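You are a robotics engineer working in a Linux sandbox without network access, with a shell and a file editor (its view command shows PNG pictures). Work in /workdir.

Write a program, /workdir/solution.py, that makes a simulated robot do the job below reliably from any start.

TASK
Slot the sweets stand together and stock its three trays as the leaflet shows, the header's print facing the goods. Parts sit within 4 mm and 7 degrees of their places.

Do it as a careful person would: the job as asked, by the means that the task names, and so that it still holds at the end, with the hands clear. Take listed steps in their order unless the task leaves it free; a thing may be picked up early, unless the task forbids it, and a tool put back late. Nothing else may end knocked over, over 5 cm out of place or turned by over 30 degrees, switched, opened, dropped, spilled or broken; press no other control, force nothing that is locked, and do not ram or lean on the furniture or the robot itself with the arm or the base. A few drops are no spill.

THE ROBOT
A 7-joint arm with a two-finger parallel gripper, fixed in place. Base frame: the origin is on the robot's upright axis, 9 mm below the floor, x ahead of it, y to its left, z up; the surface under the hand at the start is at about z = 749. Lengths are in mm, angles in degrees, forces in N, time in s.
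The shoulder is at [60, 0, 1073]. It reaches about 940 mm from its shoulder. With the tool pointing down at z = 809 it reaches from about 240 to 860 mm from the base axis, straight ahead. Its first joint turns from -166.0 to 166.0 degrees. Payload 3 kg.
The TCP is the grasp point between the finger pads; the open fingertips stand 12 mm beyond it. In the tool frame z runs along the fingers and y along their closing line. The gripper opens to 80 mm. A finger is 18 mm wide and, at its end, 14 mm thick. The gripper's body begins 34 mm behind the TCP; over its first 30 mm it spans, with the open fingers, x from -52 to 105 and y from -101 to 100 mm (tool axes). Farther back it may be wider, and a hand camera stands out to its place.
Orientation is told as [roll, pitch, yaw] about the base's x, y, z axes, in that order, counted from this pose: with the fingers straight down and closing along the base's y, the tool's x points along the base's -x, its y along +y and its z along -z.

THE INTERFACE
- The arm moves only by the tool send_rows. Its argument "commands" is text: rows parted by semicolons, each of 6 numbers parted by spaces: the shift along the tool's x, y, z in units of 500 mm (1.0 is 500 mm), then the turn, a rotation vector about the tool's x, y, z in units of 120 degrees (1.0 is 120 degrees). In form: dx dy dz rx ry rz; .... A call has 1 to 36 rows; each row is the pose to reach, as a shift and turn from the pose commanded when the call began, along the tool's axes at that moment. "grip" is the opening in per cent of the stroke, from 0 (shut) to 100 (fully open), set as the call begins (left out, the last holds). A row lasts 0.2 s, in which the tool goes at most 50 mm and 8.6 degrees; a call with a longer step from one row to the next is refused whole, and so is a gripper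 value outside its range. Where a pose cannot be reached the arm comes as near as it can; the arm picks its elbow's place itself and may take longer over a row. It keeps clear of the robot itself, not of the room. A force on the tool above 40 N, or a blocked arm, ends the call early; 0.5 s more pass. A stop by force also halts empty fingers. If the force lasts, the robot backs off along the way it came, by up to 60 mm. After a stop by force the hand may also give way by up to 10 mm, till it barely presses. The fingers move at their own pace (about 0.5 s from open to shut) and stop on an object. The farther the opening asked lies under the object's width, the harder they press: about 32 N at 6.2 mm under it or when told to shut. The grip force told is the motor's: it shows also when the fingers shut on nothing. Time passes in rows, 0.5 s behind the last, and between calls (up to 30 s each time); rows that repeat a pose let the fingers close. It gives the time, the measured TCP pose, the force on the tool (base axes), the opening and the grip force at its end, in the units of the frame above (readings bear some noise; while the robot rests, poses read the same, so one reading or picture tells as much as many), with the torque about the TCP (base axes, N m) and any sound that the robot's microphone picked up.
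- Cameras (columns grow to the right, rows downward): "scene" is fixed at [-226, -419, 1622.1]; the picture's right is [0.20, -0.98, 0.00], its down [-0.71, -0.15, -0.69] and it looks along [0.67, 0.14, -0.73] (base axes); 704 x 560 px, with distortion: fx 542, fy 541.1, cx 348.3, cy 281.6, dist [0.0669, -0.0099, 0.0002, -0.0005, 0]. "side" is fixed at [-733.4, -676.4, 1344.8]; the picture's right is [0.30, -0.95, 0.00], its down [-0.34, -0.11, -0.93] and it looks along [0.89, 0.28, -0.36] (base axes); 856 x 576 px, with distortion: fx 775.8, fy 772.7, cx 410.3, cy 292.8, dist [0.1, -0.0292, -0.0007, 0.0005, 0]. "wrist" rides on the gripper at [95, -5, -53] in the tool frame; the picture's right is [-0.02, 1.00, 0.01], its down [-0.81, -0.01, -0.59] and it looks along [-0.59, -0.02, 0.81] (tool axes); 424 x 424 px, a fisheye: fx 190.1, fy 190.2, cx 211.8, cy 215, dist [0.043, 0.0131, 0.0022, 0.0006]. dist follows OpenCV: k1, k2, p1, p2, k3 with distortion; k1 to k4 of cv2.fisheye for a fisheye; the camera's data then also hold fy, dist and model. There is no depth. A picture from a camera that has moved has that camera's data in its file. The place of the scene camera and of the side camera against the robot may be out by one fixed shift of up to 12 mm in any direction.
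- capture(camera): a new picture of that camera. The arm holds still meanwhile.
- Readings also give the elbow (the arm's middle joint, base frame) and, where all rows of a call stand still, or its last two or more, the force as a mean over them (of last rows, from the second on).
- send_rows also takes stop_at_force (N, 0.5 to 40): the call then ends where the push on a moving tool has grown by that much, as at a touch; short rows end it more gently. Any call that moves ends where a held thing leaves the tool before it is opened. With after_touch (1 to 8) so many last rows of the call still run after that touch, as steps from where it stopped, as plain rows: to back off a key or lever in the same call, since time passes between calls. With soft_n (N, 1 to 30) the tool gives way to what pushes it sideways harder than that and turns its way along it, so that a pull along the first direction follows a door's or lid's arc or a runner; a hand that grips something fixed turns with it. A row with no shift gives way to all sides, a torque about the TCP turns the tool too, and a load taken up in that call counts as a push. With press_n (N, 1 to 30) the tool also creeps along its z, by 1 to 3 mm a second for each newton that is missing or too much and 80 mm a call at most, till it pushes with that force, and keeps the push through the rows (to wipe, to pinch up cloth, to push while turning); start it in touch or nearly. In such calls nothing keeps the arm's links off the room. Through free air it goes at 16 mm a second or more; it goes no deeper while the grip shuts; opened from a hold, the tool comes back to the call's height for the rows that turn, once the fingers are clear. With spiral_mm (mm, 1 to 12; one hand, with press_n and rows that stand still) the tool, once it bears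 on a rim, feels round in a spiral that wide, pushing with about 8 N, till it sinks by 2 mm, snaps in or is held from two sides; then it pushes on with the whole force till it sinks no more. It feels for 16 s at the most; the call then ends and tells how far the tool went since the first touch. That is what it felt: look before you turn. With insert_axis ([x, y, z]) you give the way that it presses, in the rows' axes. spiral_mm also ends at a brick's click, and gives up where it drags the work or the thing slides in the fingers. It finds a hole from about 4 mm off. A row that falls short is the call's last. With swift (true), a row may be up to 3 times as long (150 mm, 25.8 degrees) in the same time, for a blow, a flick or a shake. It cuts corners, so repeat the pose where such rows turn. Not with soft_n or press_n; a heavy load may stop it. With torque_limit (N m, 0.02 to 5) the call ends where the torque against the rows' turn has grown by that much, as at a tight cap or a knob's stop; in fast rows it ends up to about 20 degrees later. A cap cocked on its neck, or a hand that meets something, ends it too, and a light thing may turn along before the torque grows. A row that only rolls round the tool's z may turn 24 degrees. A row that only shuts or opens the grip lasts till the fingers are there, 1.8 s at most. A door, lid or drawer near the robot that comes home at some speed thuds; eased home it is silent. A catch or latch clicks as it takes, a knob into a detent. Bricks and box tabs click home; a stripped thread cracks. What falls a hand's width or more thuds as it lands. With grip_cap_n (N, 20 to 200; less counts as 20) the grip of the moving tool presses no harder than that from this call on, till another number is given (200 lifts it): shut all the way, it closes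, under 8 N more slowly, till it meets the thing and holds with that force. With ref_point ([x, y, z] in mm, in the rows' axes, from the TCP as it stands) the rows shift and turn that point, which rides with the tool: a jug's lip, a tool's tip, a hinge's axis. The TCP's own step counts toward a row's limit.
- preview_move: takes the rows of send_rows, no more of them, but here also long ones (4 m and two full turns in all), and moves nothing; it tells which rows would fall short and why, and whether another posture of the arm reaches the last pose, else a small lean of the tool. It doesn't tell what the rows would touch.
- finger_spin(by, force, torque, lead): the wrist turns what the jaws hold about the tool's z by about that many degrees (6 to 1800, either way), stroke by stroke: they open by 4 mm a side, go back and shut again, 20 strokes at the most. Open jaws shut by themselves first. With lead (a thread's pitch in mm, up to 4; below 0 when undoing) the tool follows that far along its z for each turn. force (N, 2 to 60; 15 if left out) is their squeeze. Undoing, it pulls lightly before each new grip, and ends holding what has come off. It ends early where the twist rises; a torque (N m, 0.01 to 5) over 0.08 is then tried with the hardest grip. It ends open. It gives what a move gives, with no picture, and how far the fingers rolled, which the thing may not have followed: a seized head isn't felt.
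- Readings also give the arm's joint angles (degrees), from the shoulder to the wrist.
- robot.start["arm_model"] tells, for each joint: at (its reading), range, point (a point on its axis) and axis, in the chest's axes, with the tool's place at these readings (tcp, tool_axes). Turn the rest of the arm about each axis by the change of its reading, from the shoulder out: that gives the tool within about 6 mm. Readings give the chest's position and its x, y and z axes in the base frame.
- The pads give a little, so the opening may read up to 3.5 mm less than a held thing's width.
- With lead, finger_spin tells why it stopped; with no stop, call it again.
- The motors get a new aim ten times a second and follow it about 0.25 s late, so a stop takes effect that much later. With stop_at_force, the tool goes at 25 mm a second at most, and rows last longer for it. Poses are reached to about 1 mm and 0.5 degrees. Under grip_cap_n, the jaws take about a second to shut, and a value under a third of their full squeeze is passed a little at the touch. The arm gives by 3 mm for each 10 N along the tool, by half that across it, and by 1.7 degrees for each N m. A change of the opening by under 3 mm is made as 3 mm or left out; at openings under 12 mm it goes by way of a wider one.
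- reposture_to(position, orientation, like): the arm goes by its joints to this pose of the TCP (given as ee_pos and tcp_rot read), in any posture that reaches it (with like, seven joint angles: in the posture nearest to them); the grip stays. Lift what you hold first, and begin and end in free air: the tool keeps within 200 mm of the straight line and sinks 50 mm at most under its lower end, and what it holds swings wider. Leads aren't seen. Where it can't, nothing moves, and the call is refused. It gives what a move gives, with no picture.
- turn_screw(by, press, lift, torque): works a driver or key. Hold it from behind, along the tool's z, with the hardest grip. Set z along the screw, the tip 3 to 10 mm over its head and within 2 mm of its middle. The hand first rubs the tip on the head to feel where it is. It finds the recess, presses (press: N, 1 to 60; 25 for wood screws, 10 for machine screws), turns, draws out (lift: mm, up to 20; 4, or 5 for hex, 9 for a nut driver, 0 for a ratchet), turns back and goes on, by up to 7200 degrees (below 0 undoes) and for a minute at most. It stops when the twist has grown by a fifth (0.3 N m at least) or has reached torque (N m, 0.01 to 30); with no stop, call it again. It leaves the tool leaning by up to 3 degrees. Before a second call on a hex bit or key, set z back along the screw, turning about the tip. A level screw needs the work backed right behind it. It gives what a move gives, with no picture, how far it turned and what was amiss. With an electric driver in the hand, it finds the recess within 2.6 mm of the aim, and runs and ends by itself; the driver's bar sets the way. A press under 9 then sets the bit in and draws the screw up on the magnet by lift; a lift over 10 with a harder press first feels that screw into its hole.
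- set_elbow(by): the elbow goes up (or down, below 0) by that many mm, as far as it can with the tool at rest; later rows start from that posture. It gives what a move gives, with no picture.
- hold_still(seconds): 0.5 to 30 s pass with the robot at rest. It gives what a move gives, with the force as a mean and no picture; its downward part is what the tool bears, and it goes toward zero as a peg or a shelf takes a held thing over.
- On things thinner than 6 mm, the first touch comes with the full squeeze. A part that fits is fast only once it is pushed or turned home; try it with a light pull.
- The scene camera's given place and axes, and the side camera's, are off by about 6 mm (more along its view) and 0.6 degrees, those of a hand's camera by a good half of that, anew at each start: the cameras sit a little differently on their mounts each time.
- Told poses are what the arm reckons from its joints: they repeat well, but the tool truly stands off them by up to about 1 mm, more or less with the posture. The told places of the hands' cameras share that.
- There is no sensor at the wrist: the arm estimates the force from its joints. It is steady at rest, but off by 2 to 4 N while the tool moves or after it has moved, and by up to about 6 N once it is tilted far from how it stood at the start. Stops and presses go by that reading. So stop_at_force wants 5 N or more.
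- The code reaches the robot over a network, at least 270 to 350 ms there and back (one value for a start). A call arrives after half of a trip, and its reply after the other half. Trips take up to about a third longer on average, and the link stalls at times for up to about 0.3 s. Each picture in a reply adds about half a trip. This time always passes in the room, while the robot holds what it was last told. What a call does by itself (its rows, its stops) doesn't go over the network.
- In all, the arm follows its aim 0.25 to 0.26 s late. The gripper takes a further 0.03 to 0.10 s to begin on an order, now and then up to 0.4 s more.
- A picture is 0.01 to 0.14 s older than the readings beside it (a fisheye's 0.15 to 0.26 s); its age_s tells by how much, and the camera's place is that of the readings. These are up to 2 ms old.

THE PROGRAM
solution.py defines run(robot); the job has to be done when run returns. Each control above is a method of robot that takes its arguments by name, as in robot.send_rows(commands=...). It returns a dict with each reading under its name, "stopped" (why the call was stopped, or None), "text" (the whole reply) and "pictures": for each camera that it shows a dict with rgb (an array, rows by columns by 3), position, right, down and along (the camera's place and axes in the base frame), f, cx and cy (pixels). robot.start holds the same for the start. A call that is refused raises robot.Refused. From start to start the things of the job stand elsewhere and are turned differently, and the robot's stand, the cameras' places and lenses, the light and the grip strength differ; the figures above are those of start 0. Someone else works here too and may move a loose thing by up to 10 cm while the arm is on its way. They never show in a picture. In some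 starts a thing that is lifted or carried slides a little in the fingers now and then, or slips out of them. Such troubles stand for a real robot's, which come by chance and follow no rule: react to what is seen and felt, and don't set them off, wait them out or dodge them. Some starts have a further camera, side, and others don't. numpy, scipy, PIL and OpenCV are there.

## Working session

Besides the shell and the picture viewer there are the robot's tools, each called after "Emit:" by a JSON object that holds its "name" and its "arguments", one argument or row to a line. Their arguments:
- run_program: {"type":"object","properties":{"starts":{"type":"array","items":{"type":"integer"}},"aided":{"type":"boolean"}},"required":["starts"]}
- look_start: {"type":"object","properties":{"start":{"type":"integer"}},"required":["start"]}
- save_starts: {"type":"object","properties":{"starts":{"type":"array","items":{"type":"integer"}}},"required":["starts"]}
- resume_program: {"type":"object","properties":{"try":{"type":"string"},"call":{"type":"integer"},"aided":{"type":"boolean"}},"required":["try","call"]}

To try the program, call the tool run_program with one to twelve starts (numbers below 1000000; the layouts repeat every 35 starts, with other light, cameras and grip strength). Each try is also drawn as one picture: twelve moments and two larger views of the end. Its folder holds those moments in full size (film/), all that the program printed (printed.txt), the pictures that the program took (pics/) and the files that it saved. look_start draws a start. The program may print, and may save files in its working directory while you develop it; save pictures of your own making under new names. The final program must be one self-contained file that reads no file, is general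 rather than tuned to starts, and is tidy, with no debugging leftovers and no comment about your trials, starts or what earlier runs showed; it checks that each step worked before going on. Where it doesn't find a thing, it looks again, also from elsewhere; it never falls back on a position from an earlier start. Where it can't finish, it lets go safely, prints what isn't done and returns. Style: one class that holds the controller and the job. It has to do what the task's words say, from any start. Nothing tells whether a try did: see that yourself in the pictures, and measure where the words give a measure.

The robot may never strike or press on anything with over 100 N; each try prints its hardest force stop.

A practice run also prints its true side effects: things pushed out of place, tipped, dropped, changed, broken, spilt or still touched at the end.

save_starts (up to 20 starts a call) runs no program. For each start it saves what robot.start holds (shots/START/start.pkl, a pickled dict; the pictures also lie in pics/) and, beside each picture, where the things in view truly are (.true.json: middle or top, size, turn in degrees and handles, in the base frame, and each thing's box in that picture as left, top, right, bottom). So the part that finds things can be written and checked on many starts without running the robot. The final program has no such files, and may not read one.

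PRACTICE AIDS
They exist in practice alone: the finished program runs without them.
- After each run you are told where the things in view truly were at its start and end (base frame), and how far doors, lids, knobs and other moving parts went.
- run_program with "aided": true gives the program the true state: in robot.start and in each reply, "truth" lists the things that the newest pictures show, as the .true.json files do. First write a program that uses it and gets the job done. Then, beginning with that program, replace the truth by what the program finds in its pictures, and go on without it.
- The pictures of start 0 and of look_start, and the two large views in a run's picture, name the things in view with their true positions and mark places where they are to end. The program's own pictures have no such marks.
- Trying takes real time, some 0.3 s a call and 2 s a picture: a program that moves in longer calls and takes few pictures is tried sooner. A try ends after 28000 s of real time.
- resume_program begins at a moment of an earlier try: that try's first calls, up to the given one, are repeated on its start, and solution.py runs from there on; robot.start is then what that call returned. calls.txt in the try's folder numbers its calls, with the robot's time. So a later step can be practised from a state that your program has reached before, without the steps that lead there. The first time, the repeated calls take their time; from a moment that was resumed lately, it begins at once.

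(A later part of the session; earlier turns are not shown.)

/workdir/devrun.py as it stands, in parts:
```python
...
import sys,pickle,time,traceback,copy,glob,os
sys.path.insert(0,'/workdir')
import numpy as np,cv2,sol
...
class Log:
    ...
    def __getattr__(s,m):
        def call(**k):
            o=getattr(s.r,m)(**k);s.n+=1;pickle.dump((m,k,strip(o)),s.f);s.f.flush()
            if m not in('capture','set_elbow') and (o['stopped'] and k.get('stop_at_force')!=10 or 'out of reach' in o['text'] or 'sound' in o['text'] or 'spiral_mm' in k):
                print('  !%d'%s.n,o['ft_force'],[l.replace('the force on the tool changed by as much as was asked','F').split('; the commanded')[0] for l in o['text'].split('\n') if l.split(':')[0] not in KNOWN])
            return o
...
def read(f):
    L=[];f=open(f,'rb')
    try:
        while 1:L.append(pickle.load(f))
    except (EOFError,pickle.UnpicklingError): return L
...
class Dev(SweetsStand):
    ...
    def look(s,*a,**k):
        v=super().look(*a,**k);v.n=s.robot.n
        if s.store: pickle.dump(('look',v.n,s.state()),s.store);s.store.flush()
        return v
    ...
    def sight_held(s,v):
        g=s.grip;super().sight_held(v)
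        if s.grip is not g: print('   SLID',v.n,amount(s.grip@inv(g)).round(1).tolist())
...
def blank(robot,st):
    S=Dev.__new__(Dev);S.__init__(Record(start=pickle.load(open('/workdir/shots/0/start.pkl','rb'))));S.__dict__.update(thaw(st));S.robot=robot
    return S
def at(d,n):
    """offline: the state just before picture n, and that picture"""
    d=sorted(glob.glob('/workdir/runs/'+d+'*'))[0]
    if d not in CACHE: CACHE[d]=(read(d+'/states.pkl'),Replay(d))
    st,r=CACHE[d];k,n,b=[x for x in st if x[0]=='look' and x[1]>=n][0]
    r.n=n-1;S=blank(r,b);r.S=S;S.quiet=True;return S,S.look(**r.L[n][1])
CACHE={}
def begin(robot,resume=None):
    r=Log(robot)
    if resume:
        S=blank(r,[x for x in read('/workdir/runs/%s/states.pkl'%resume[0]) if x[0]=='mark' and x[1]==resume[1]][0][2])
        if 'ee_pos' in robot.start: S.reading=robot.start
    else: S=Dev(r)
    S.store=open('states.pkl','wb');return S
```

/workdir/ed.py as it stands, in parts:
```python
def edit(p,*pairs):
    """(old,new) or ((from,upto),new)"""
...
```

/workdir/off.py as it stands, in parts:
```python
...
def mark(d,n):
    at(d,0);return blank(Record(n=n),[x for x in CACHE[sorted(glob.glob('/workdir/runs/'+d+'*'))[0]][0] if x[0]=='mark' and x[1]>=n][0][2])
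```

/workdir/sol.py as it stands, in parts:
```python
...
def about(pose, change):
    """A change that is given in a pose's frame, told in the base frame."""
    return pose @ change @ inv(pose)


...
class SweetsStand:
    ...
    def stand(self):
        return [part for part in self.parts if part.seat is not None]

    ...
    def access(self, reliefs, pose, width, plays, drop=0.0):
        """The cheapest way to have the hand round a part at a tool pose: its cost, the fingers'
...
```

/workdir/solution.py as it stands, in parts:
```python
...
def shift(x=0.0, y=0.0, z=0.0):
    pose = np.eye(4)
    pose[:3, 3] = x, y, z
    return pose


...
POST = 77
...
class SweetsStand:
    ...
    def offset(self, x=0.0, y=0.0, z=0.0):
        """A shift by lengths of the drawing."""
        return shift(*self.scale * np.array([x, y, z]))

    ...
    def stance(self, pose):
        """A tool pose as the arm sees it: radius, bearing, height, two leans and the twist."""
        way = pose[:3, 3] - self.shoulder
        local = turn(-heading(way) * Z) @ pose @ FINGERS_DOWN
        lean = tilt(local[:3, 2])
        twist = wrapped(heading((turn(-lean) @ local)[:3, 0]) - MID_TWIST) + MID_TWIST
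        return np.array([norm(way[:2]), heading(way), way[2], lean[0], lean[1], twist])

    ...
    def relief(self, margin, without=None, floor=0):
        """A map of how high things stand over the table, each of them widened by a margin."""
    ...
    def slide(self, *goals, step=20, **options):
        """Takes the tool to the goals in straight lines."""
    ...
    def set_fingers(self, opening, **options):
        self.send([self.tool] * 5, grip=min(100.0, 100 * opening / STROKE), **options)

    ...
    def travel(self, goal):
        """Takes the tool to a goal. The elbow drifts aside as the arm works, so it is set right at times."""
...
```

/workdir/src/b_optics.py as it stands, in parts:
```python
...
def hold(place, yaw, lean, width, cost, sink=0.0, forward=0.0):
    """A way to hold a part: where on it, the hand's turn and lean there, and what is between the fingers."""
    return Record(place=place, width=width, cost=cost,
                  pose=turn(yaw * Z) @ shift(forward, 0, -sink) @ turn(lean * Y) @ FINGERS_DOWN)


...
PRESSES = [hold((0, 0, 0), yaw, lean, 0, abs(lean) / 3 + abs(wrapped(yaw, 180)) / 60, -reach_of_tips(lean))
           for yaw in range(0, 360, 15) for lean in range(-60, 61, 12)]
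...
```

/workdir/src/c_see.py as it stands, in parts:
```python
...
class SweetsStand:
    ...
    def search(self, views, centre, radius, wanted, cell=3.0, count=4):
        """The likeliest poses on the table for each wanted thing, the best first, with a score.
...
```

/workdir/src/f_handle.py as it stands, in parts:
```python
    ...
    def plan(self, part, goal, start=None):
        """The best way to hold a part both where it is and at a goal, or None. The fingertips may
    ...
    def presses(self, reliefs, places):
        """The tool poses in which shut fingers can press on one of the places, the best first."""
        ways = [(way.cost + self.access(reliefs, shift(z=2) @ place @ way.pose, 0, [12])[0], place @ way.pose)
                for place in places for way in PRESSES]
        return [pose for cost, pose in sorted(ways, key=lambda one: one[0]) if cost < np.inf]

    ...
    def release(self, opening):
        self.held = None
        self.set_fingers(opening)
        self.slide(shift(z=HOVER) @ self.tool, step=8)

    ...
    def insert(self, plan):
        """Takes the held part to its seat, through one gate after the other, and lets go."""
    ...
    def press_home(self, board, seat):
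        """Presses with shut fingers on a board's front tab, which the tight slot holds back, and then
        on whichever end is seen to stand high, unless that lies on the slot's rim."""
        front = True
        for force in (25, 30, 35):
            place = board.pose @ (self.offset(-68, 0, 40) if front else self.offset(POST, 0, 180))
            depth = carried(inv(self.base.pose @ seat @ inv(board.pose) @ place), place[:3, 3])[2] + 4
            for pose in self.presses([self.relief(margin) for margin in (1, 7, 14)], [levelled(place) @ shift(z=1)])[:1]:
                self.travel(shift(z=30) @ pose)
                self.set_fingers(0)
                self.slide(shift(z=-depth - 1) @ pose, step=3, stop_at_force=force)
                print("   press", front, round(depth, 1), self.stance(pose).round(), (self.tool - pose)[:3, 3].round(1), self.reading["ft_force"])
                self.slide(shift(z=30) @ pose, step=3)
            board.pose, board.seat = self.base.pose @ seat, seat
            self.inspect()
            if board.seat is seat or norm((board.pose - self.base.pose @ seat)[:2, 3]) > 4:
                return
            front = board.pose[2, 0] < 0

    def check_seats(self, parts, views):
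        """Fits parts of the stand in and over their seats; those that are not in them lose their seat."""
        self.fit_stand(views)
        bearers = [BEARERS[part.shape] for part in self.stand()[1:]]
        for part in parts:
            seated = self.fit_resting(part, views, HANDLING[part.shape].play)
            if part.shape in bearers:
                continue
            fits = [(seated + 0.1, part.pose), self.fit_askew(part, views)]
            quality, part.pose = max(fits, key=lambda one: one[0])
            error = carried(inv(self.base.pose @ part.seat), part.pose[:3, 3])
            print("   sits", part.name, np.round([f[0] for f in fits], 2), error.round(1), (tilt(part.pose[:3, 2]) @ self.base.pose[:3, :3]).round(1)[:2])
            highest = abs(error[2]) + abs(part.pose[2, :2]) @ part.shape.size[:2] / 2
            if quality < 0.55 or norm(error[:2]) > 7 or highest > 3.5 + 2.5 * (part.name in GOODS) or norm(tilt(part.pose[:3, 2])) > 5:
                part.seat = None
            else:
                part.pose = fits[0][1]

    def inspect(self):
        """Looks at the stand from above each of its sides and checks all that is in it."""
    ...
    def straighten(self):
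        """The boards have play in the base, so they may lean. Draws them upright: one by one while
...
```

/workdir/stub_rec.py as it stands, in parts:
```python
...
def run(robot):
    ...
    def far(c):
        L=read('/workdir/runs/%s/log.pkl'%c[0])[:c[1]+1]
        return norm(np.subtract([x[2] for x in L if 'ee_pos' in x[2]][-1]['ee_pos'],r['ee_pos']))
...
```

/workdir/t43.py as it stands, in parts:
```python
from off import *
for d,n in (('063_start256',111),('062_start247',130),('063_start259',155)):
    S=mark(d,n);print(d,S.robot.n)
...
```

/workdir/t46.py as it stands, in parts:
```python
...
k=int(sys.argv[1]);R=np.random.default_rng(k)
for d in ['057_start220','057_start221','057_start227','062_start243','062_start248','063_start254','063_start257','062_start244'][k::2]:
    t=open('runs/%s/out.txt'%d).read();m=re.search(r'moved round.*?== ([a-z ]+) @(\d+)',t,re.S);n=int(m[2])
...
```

```bash
cd /workdir && python3 - <<'E'
from ed import edit
edit('src/f_handle.py',(('        front = True\n','    def check_seats'),'''        for force in (25, 30, 35):
            place = board.pose @ (self.offset(POST, 0, 180) if board.pose[2, 0] > 0.01 else self.offset(-68, 0, 40))
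            for pose in self.presses([self.relief(margin) for margin in (1, 7, 14)], [place])[:1]:
                self.travel(shift(z=30) @ pose)
                self.set_fingers(0)
                self.slide(pose, shift(z=-4) @ self.base.pose @ seat @ inv(board.pose) @ pose, step=3, stop_at_force=force)
                print("   press", force, self.stance(pose).round(), (self.tool - pose)[:3, 3].round(1), self.reading["ft_force"])
                self.slide(shift(z=30) @ self.tool, step=3)
            board.pose, board.seat = self.base.pose @ seat, seat
            self.inspect()
            if board.seat is seat or norm((board.pose - self.base.pose @ seat)[:2, 3]) > 4:
                return

'''))
E
sh build.sh; cat > stub_pr.py <<'E'
import sys; sys.path.insert(0,'/workdir')
from devrun import *
CASES=[('063_start256',88),('062_start247',112),('063_start257',126)]
def run(robot):
    r=robot.start
    def far(c):
        L=read('/workdir/runs/%s/log.pkl'%c[0])[:c[1]]
        return norm(np.subtract([x[2] for x in L if 'ee_pos' in x[2]][-1]['ee_pos'],r['ee_pos']))
    c=min(CASES,key=far);print(c,far(c),r['ft_force'])
    S=blank(Log(robot),[x for x in read('/workdir/runs/%s/states.pkl'%c[0]) if x[0]=='look' and x[1]==c[1]][0][2]);S.reading=r
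    S.store=open('states.pkl','wb');S.quiet=False
    try:
        S.sight_held(S.look());plan=S.task;part=S.held
        S.release(plan.release);part.pose,part.seat=S.base.pose@plan.seat,plan.seat
        S.press_home(part,plan.seat);S.straighten();print('SEATED',part.seat is not None)
    except Exception: print('FAILED',traceback.format_exc()[-900:])
E
cp stub_pr.py solution.py
```

```text
(no output)
```

Emit:
{"name": "resume_program", "arguments": {
  "try": "063_start256",
  "call": 87,
  "aided": true
}}

```text
start 256: the program ran to its end; ended at 286 s after 25 calls; force stops 1, the hardest at 40 N; side effects: none; picture: runs/064_start256/film.png
truly, at the start (base frame, mm): side board middle [230.0, 793.0, 825.0], turned 46.0 degrees; side board middle [254.0, 818.0, 825.0], turned 46.0 degrees; white stand tray middle [34.0, 590.0, 742.0], turned -36.0 degrees; mint gum pack middle [532.0, 618.0, 761.0], turned 63.0 degrees; mint gum pack middle [811.0, 217.0, 761.0], turned 122.0 degrees; lemon drop pack middle [562.0, 399.0, 761.0], turned -105.0 degrees; cherry drop pack middle [558.0, 103.0, 761.0], turned 170.0 degrees; cherry drop pack middle [337.0, 370.0, 761.0], turned -89.0 degrees; black stand tray middle [141.0, 733.0, 742.0], turned -28.0 degrees; hazelnut tube middle [630.0, 240.0, 769.0], turned 87.0 degrees; peanut tube middle [724.0, 390.0, 769.0], turned -139.0 degrees; raisin tube middle [684.0, 126.0, 769.0], turned 166.0 degrees; peanut tube middle [765.0, 323.0, 769.0], turned -140.0 degrees; hazelnut tube middle [653.0, 73.0, 769.0], turned -85.0 degrees; brown stand tray middle [49.0, 688.0, 742.0], turned 147.0 degrees; rose delight pack middle [535.0, 273.0, 768.0], turned -144.0 degrees
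truly, at the end (base frame, mm): side board middle [498.0, 458.0, 825.0], turned -41.0 degrees; side board middle [272.0, 788.0, 825.0], turned 47.0 degrees; white stand tray middle [34.0, 590.0, 742.0], turned -36.0 degrees; mint gum pack middle [488.0, 172.0, 761.0], turned 90.0 degrees; mint gum pack middle [811.0, 217.0, 761.0], turned 122.0 degrees; lemon drop pack middle [562.0, 399.0, 761.0], turned -105.0 degrees; cherry drop pack middle [558.0, 103.0, 761.0], turned 170.0 degrees; cherry drop pack middle [337.0, 370.0, 761.0], turned -89.0 degrees; black stand tray middle [141.0, 733.0, 742.0], turned -28.0 degrees; hazelnut tube middle [630.0, 240.0, 769.0], turned 87.0 degrees; peanut tube middle [724.0, 390.0, 769.0], turned -139.0 degrees; raisin tube middle [684.0, 126.0, 769.0], turned 166.0 degrees; peanut tube middle [765.0, 323.0, 769.0], turned -140.0 degrees; hazelnut tube middle [653.0, 73.0, 769.0], turned -85.0 degrees; brown stand tray middle [49.0, 688.0, 742.0], turned 147.0 degrees; rose delight pack middle [535.0, 273.0, 768.0], turned -144.0 degrees
('063_start256', 88) 0.14142135623730145 [-3.8, -3.1, 15.4]
   SLID 1 [-0.1, -0.0, -0.4, 0.0, -3.0, -0.1]
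  !7 [-0.5, 0.5, 2.2] ['stops so far: 1, the hardest at 40 N', 'stopped in row 13: the force on the tool passed its limit at 40 N (the readings are from after the stop)']
   press 25 [ 563.   46. -285.   -0.    0.    3.] [-0.7 -0.1  1.2] [-0.5, 0.5, 2.2]
   sits side board [0.75 0.86] [1.1 0.  5.3] [ 1.4 -3.8]
   press 30 [ 698.   46. -138.    2.   -4.   18.] [ 4.  12.7 -9.9] [-0.3, -0.2, 6.4]
   sits side board [0.95 0.82] [ 0.4 -0.2  0. ] [0.1 0. ]
SEATED True
```

Emit:
{"name": "resume_program", "arguments": {
  "try": "062_start247",
  "call": 111,
  "aided": true
}}

```text
start 247: the program ran to its end; ended at 328 s after 14 calls; force stops 0; side effects: none; picture: runs/065_start247/film.png
truly, at the start (base frame, mm): side board middle [615.0, 308.0, 825.0], turned -14.0 degrees; side board middle [647.0, 300.0, 825.0], turned -14.0 degrees; white stand tray middle [451.0, 300.0, 746.0], turned -111.0 degrees; mint gum pack middle [458.0, -384.0, 764.0], turned 22.0 degrees; mint gum pack middle [538.0, -435.0, 764.0], turned -41.0 degrees; lemon drop pack middle [356.0, 120.0, 764.0], turned 132.0 degrees; cherry drop pack middle [476.0, -285.0, 764.0], turned -66.0 degrees; cherry drop pack middle [261.0, -304.0, 764.0], turned -15.0 degrees; black stand tray middle [373.0, 376.0, 746.0], turned -108.0 degrees; hazelnut tube middle [205.0, -454.0, 772.0], turned 29.0 degrees; peanut tube middle [341.0, -216.0, 772.0], turned 153.0 degrees; raisin tube middle [296.0, -77.0, 772.0], turned 155.0 degrees; peanut tube middle [277.0, -210.0, 772.0], turned 41.0 degrees; hazelnut tube middle [532.0, -282.0, 772.0], turned 158.0 degrees; brown stand tray middle [542.0, 263.0, 746.0], turned -97.0 degrees; rose delight pack middle [404.0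, -537.0, 771.0], turned -137.0 degrees
truly, at the end (base frame, mm): side board middle [428.0, -140.0, 824.0], turned 70.0 degrees; side board middle [506.0, 76.0, 824.0], turned 70.0 degrees; white stand tray middle [451.0, 300.0, 746.0], turned -111.0 degrees; mint gum pack middle [458.0, -384.0, 764.0], turned 22.0 degrees; mint gum pack middle [538.0, -435.0, 764.0], turned -41.0 degrees; lemon drop pack middle [356.0, 120.0, 764.0], turned 132.0 degrees; cherry drop pack middle [476.0, -285.0, 764.0], turned -66.0 degrees; cherry drop pack middle [261.0, -304.0, 764.0], turned -15.0 degrees; black stand tray middle [373.0, 376.0, 746.0], turned -108.0 degrees; hazelnut tube middle [205.0, -454.0, 772.0], turned 29.0 degrees; peanut tube middle [341.0, -216.0, 772.0], turned 153.0 degrees; raisin tube middle [362.0, -448.0, 772.0], turned 115.0 degrees; peanut tube middle [277.0, -210.0, 772.0], turned 41.0 degrees; hazelnut tube middle [532.0, -282.0, 772.0], turned 158.0 degrees; brown stand tray middle [542.0, 263.0, 746.0], turned -97.0 degrees; rose delight pack middle [404.0, -537.0, 771.0], turned -137.0 degrees
('062_start247', 112) 0.2999999999999451 [-8.9, 1.7, 19.1]
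   SLID 1 [-0.4, 0.5, -0.9, 0.0, 4.6, 0.1]
  !7 [-3.0, -0.1, 1.5] ['stopped in row 12: F']
   press 25 [ 452.  -21. -283.   -0.    0.  180.] [ 1.  -0.4  8.4] [-3.0, -0.1, 1.5]
   sits side board [1.   0.85] [-0.6  0.5  0. ] [-0.1 -0. ]
   sits side board [1.04 0.93] [-0.1  0.1 -0. ] [-1. -0.]
SEATED True
```

```bash
cd /workdir && cat > solution.py <<'E'
import sys; sys.path.insert(0,'/workdir')
from devrun import *
import io,contextlib
def run(robot):
    r=robot.start
    S=blank(Log(robot),[x for x in read('/workdir/runs/063_start256/states.pkl') if x[0]=='look' and x[1]==88][0][2]);S.reading=r
    S.sight_held(S.look());plan=S.task;part=S.held
    S.release(plan.release);part.pose,part.seat=S.base.pose@plan.seat,plan.seat
    S.press_home(part,plan.seat)
    for yaw in (0,45,0,30,60):
        P=[S.base.pose@plan.seat@S.offset(-68,0,40)@hold((0,0,0),a,0,0,0,-12).pose for a in (yaw,-yaw,180+yaw,180-yaw)]
        R=[S.relief(m) for m in (1,7,14)];c,pose=min([(S.access(R,shift(z=3)@p,0,[12])[0],p) for p in P],key=lambda x:x[0])
        if c==np.inf: print(yaw,'no');continue
        S.travel(shift(z=30)@pose);S.set_fingers(0);out=[]
        with contextlib.redirect_stdout(io.StringIO()):
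            for k in range(20):
                p=about(S.base.pose,shift(y=(k%5-2)*0.8))@pose
                S.slide(shift(z=8)@p,step=3);S.set_fingers(0)
                S.slide(shift(z=-5)@p,step=3,stop_at_force=25);a=S.reading
                S.slide(shift(z=8)@p,step=3);b=S.reading
                out.append(('X' if 'limit' in (a['stopped'] or '') else 'F' if a['stopped'] else '%d'%a['ft_force'][2])+('x' if b['stopped'] else '')+('w%.1f'%a['width'] if a['width']>.1 else ''))
        print(yaw,round(c,1),' '.join(out))
        S.slide(shift(z=30)@pose)
    print(S.reading['text'][-300:])
E
```

```text
(no output)
```

Emit:
{"name": "resume_program", "arguments": {
  "try": "063_start256",
  "call": 87,
  "aided": true
}}

```text
start 256: the program ran to its end; ended at 1035 s after 445 calls; force stops 6, the hardest at 40 N; side effects: none; picture: runs/066_start256/film.png
truly, at the start (base frame, mm): side board middle [230.0, 793.0, 825.0], turned 46.0 degrees; side board middle [254.0, 818.0, 825.0], turned 46.0 degrees; white stand tray middle [34.0, 590.0, 742.0], turned -36.0 degrees; mint gum pack middle [532.0, 618.0, 761.0], turned 63.0 degrees; mint gum pack middle [811.0, 217.0, 761.0], turned 122.0 degrees; lemon drop pack middle [562.0, 399.0, 761.0], turned -105.0 degrees; cherry drop pack middle [558.0, 103.0, 761.0], turned 170.0 degrees; cherry drop pack middle [337.0, 370.0, 761.0], turned -89.0 degrees; black stand tray middle [141.0, 733.0, 742.0], turned -28.0 degrees; hazelnut tube middle [630.0, 240.0, 769.0], turned 87.0 degrees; peanut tube middle [724.0, 390.0, 769.0], turned -139.0 degrees; raisin tube middle [684.0, 126.0, 769.0], turned 166.0 degrees; peanut tube middle [765.0, 323.0, 769.0], turned -140.0 degrees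; hazelnut tube middle [653.0, 73.0, 769.0], turned -85.0 degrees; brown stand tray middle [49.0, 688.0, 742.0], turned 147.0 degrees; rose delight pack middle [535.0, 273.0, 768.0], turned -144.0 degrees
truly, at the end (base frame, mm): side board middle [499.0, 458.0, 824.0], turned -41.0 degrees; side board middle [272.0, 788.0, 825.0], turned 47.0 degrees; white stand tray middle [34.0, 590.0, 742.0], turned -36.0 degrees; mint gum pack middle [488.0, 172.0, 761.0], turned 90.0 degrees; mint gum pack middle [811.0, 217.0, 761.0], turned 122.0 degrees; lemon drop pack middle [562.0, 399.0, 761.0], turned -105.0 degrees; cherry drop pack middle [558.0, 103.0, 761.0], turned 170.0 degrees; cherry drop pack middle [337.0, 370.0, 761.0], turned -89.0 degrees; black stand tray middle [141.0, 733.0, 742.0], turned -28.0 degrees; hazelnut tube middle [630.0, 240.0, 769.0], turned 87.0 degrees; peanut tube middle [724.0, 390.0, 769.0], turned -139.0 degrees; raisin tube middle [684.0, 126.0, 769.0], turned 166.0 degrees; peanut tube middle [765.0, 323.0, 769.0], turned -140.0 degrees; hazelnut tube middle [653.0, 73.0, 769.0], turned -85.0 degrees; brown stand tray middle [49.0, 688.0, 742.0], turned 147.0 degrees; rose delight pack middle [535.0, 273.0, 768.0], turned -144.0 degrees
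   SLID 1 [-0.1, -0.0, -0.4, 0.0, -3.0, -0.1]
   press 25 [ 563.   46. -285.   -0.    0.    3.] [0.9 1.1 1.1] [-1.1, 0.0, 10.5]
   sits side board [0.74 0.86] [ 1.4 -0.2  5.1] [ 1.5 -3.9]
   press 30 [ 698.   46. -138.    2.   -4.   18.] [  3.2  12.8 -10. ] [-1.5, -1.9, 7.3]
   sits side board [0.93 0.79] [ 0.2 -0.1  0. ] [0.2 0. ]
0 1.8 8 12 8 8 X 10 7 8 9x 8x 6 8 7 8 8 9 8 7 11 6x
45 5.0 8 8 8 8 9w0.3 7 9 9w0.7 9w0.3 7w0.3 9 9 9w0.3 9 9w0.3 10 8w0.3 11w0.3 8 9
0 1.8 7 7 9 8 8 9 8 9 9 9 X 9 8 9 7 8 9 8 8 12
30 1.9 9w0.3 9 10w0.3 X 8w0.3 8 8w0.3 10 11 10w0.3 9 7 8 9w0.3 8 9 9w0.3 8w0.3 11 10w0.3
60 8.1 9w0.7 9 8w0.7 9w0.7 11w0.7 9w0.3 8w0.7 9w0.3 8w0.3 7w0.3 8w0.7 7w0.3 8 7w0.3 7w0.3 10w0.7 8w0.7 8w0.7 7 9w0.7
finger_force: 0.0
joint angles: [56.6, 27.3, -10.1, 123.4, 9.1, 29.9, 50.5]
elbow: [192.1, 173.0, 1316.1]
joints allow a turn about the tool's z of: [100.0, -300.0]
chest position: [0.1, 0.0, 1072.8]
chest axes: [[1.0, 0.0, 0.0], [0.0, 1.0, 0.0], [0.0, 0.0, 1.0]]
stops so far: 6, the hardest at 40 N
```

```bash
cd /workdir; cat > t47.py <<'E'
from off import *
import re
for f in sorted(glob.glob('runs/0[56][723]_*/out.txt'))[int(sys.argv[1])::2]:
    d=f.split('/')[1];t=open(f).read()
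    m=re.search(r'== white tray @(\d+)',t)
    if d[:3] not in('057','062','063') or not m: continue
    S=mark(d,int(m[1]));R=[S.relief(m) for m in (1,7,14)];out=[]
    for b in S.stand()[1:]:
      for o in ((-68,0,40),(POST,0,180)):
        place=b.pose@S.offset(*o)
        W=sorted([(w.cost+S.access(R,shift(z=2)@place@w.pose,0,[12])[0],round(np.degrees(np.arccos(min(1,abs(w.pose[1,1]))))),round(np.degrees(np.arccos(min(1,-w.pose[2,2]))))) for w in PRESSES])
        out.append('%.0f/%d/%d>%.0f/%d/%d'%(*W[0],*[w for w in W if w[1]>40][0]))
    print(d[-3:],*out,flush=True);CACHE.clear()
E
(timeout 570 python3 t47.py 0 > /tmp/a0 2>&1 & timeout 570 python3 t47.py 1 > /tmp/a1 2>&1; wait); cat /tmp/a0 /tmp/a1 | cut -c1-250
```

```text
220 2/0/0>6/45/0 2/0/0>3/45/0 2/0/0>6/45/0 2/0/0>3/45/0
222 3/0/0>6/45/0 2/0/0>3/45/0 3/0/0>6/45/0 2/0/0>3/45/0
224 2/0/0>6/45/0 2/0/0>2/45/0 2/0/0>6/45/0 2/0/0>3/45/0
226 2/0/0>6/45/0 2/0/0>3/45/0 2/0/0>6/45/0 2/0/0>3/45/0
228 3/15/0>6/45/0 2/0/0>3/45/0 3/0/0>6/45/0 2/0/0>3/45/0
240 2/0/0>6/45/0 2/0/0>2/45/0 2/0/0>6/45/0 2/0/0>2/45/0
242 2/0/0>6/45/0 2/0/0>2/45/0 2/0/0>6/45/0 2/0/0>3/45/0
244 2/0/0>6/45/0 2/0/0>3/45/0 2/0/0>6/45/0 2/0/0>3/45/0
246 2/0/0>6/45/0 2/0/0>2/45/0 2/0/0>6/45/0 2/0/0>3/45/0
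248 2/15/0>6/45/0 2/0/0>3/45/0 2/15/0>6/45/0 2/0/0>3/45/0
250 2/0/0>6/45/0 2/0/0>3/45/0 2/0/0>6/45/0 2/0/0>3/45/0
252 2/0/0>6/45/0 2/0/0>3/45/0 2/0/0>6/45/0 2/0/0>3/45/0
254 2/0/0>6/45/0 2/0/0>2/45/0 2/0/0>6/45/0 2/0/0>3/45/0
258 2/0/0>6/45/0 2/0/0>3/45/0 2/0/0>6/45/0 2/0/0>3/45/0
260 2/0/0>6/45/0 2/0/0>3/45/0 2/0/0>6/45/0 2/0/0>3/45/0
262 2/0/0>6/45/0 2/0/0>3/45/0 2/0/0>6/45/0 2/0/0>3/45/0
221 2/0/0>6/45/0 2/0/0>3/45/0 2/0/0>6/45/0 2/0/0>3/45/0
223 2/0/0>6/45/0 2/0/0>3/45/0 2/0/0>6/45/0 2/0/0>3/45/0
225 2/0/0>6/45/0 2/0/0>3/45/0 2/0/0>6/45/0 2/0/0>3/45/0
227 2/0/0>6/45/0 2/0/0>3/45/0 2/0/0>6/45/0 2/0/0>3/45/0
229 2/0/0>6/45/0 2/0/0>3/45/0 2/0/0>6/45/0 2/0/0>3/45/0
241 2/0/0>6/45/0 2/0/0>3/45/0 2/0/0>6/45/0 2/0/0>3/45/0
243 2/15/0>6/45/0 2/0/0>3/45/0 2/15/0>6/45/0 2/0/0>3/45/0
245 2/0/0>6/45/0 2/0/0>3/45/0 2/0/0>6/45/0 2/0/0>3/45/0
247 3/0/0>6/45/0 2/0/0>3/45/0 3/0/0>6/45/0 3/0/0>4/45/0
249 5/30/0>6/45/0 2/0/0>3/45/0 2/0/0>6/45/0 2/0/0>3/45/0
251 2/15/0>6/45/0 2/0/0>3/45/0 2/15/0>6/45/0 2/0/0>3/45/0
253 2/15/0>6/45/0 2/0/0>3/45/0 2/15/0>6/45/0 2/0/0>3/45/0
255 2/0/0>6/45/0 2/0/0>2/45/0 2/0/0>6/45/0 2/0/0>3/45/0
257 2/15/0>6/45/0 2/0/0>3/45/0 2/15/0>6/45/0 2/0/0>3/45/0
259 2/0/0>6/45/0 2/0/0>3/45/0 2/0/0>6/45/0 2/0/0>3/45/0
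263 3/0/0>6/45/0 2/0/0>3/45/0 3/0/0>6/45/0 2/0/0>3/45/0
```

```bash
cd /workdir && python3 - <<'E'
from ed import edit
edit('src/f_handle.py',('''        on whichever end is seen to stand high, unless that lies on the slot's rim."""''','''        on whichever end is seen to stand high, unless that lies on the slot's rim. The seam between
        the fingers crosses the board, so that the fingertips bear on its whole thickness."""'''),
('''            for pose in self.presses([self.relief(margin) for margin in (1, 7, 14)], [place])[:1]:
''','''            poses = self.presses([self.relief(margin) for margin in (1, 7, 14)], [place])
            for pose in sorted(poses, key=lambda pose: abs(pose[:3, 1] @ place[:3, 1]) > 0.75)[:1]:
'''))
E
sh build.sh; cp stub_full.py solution.py; cp -r src /tmp/src_067
```

```text
(no output)
```

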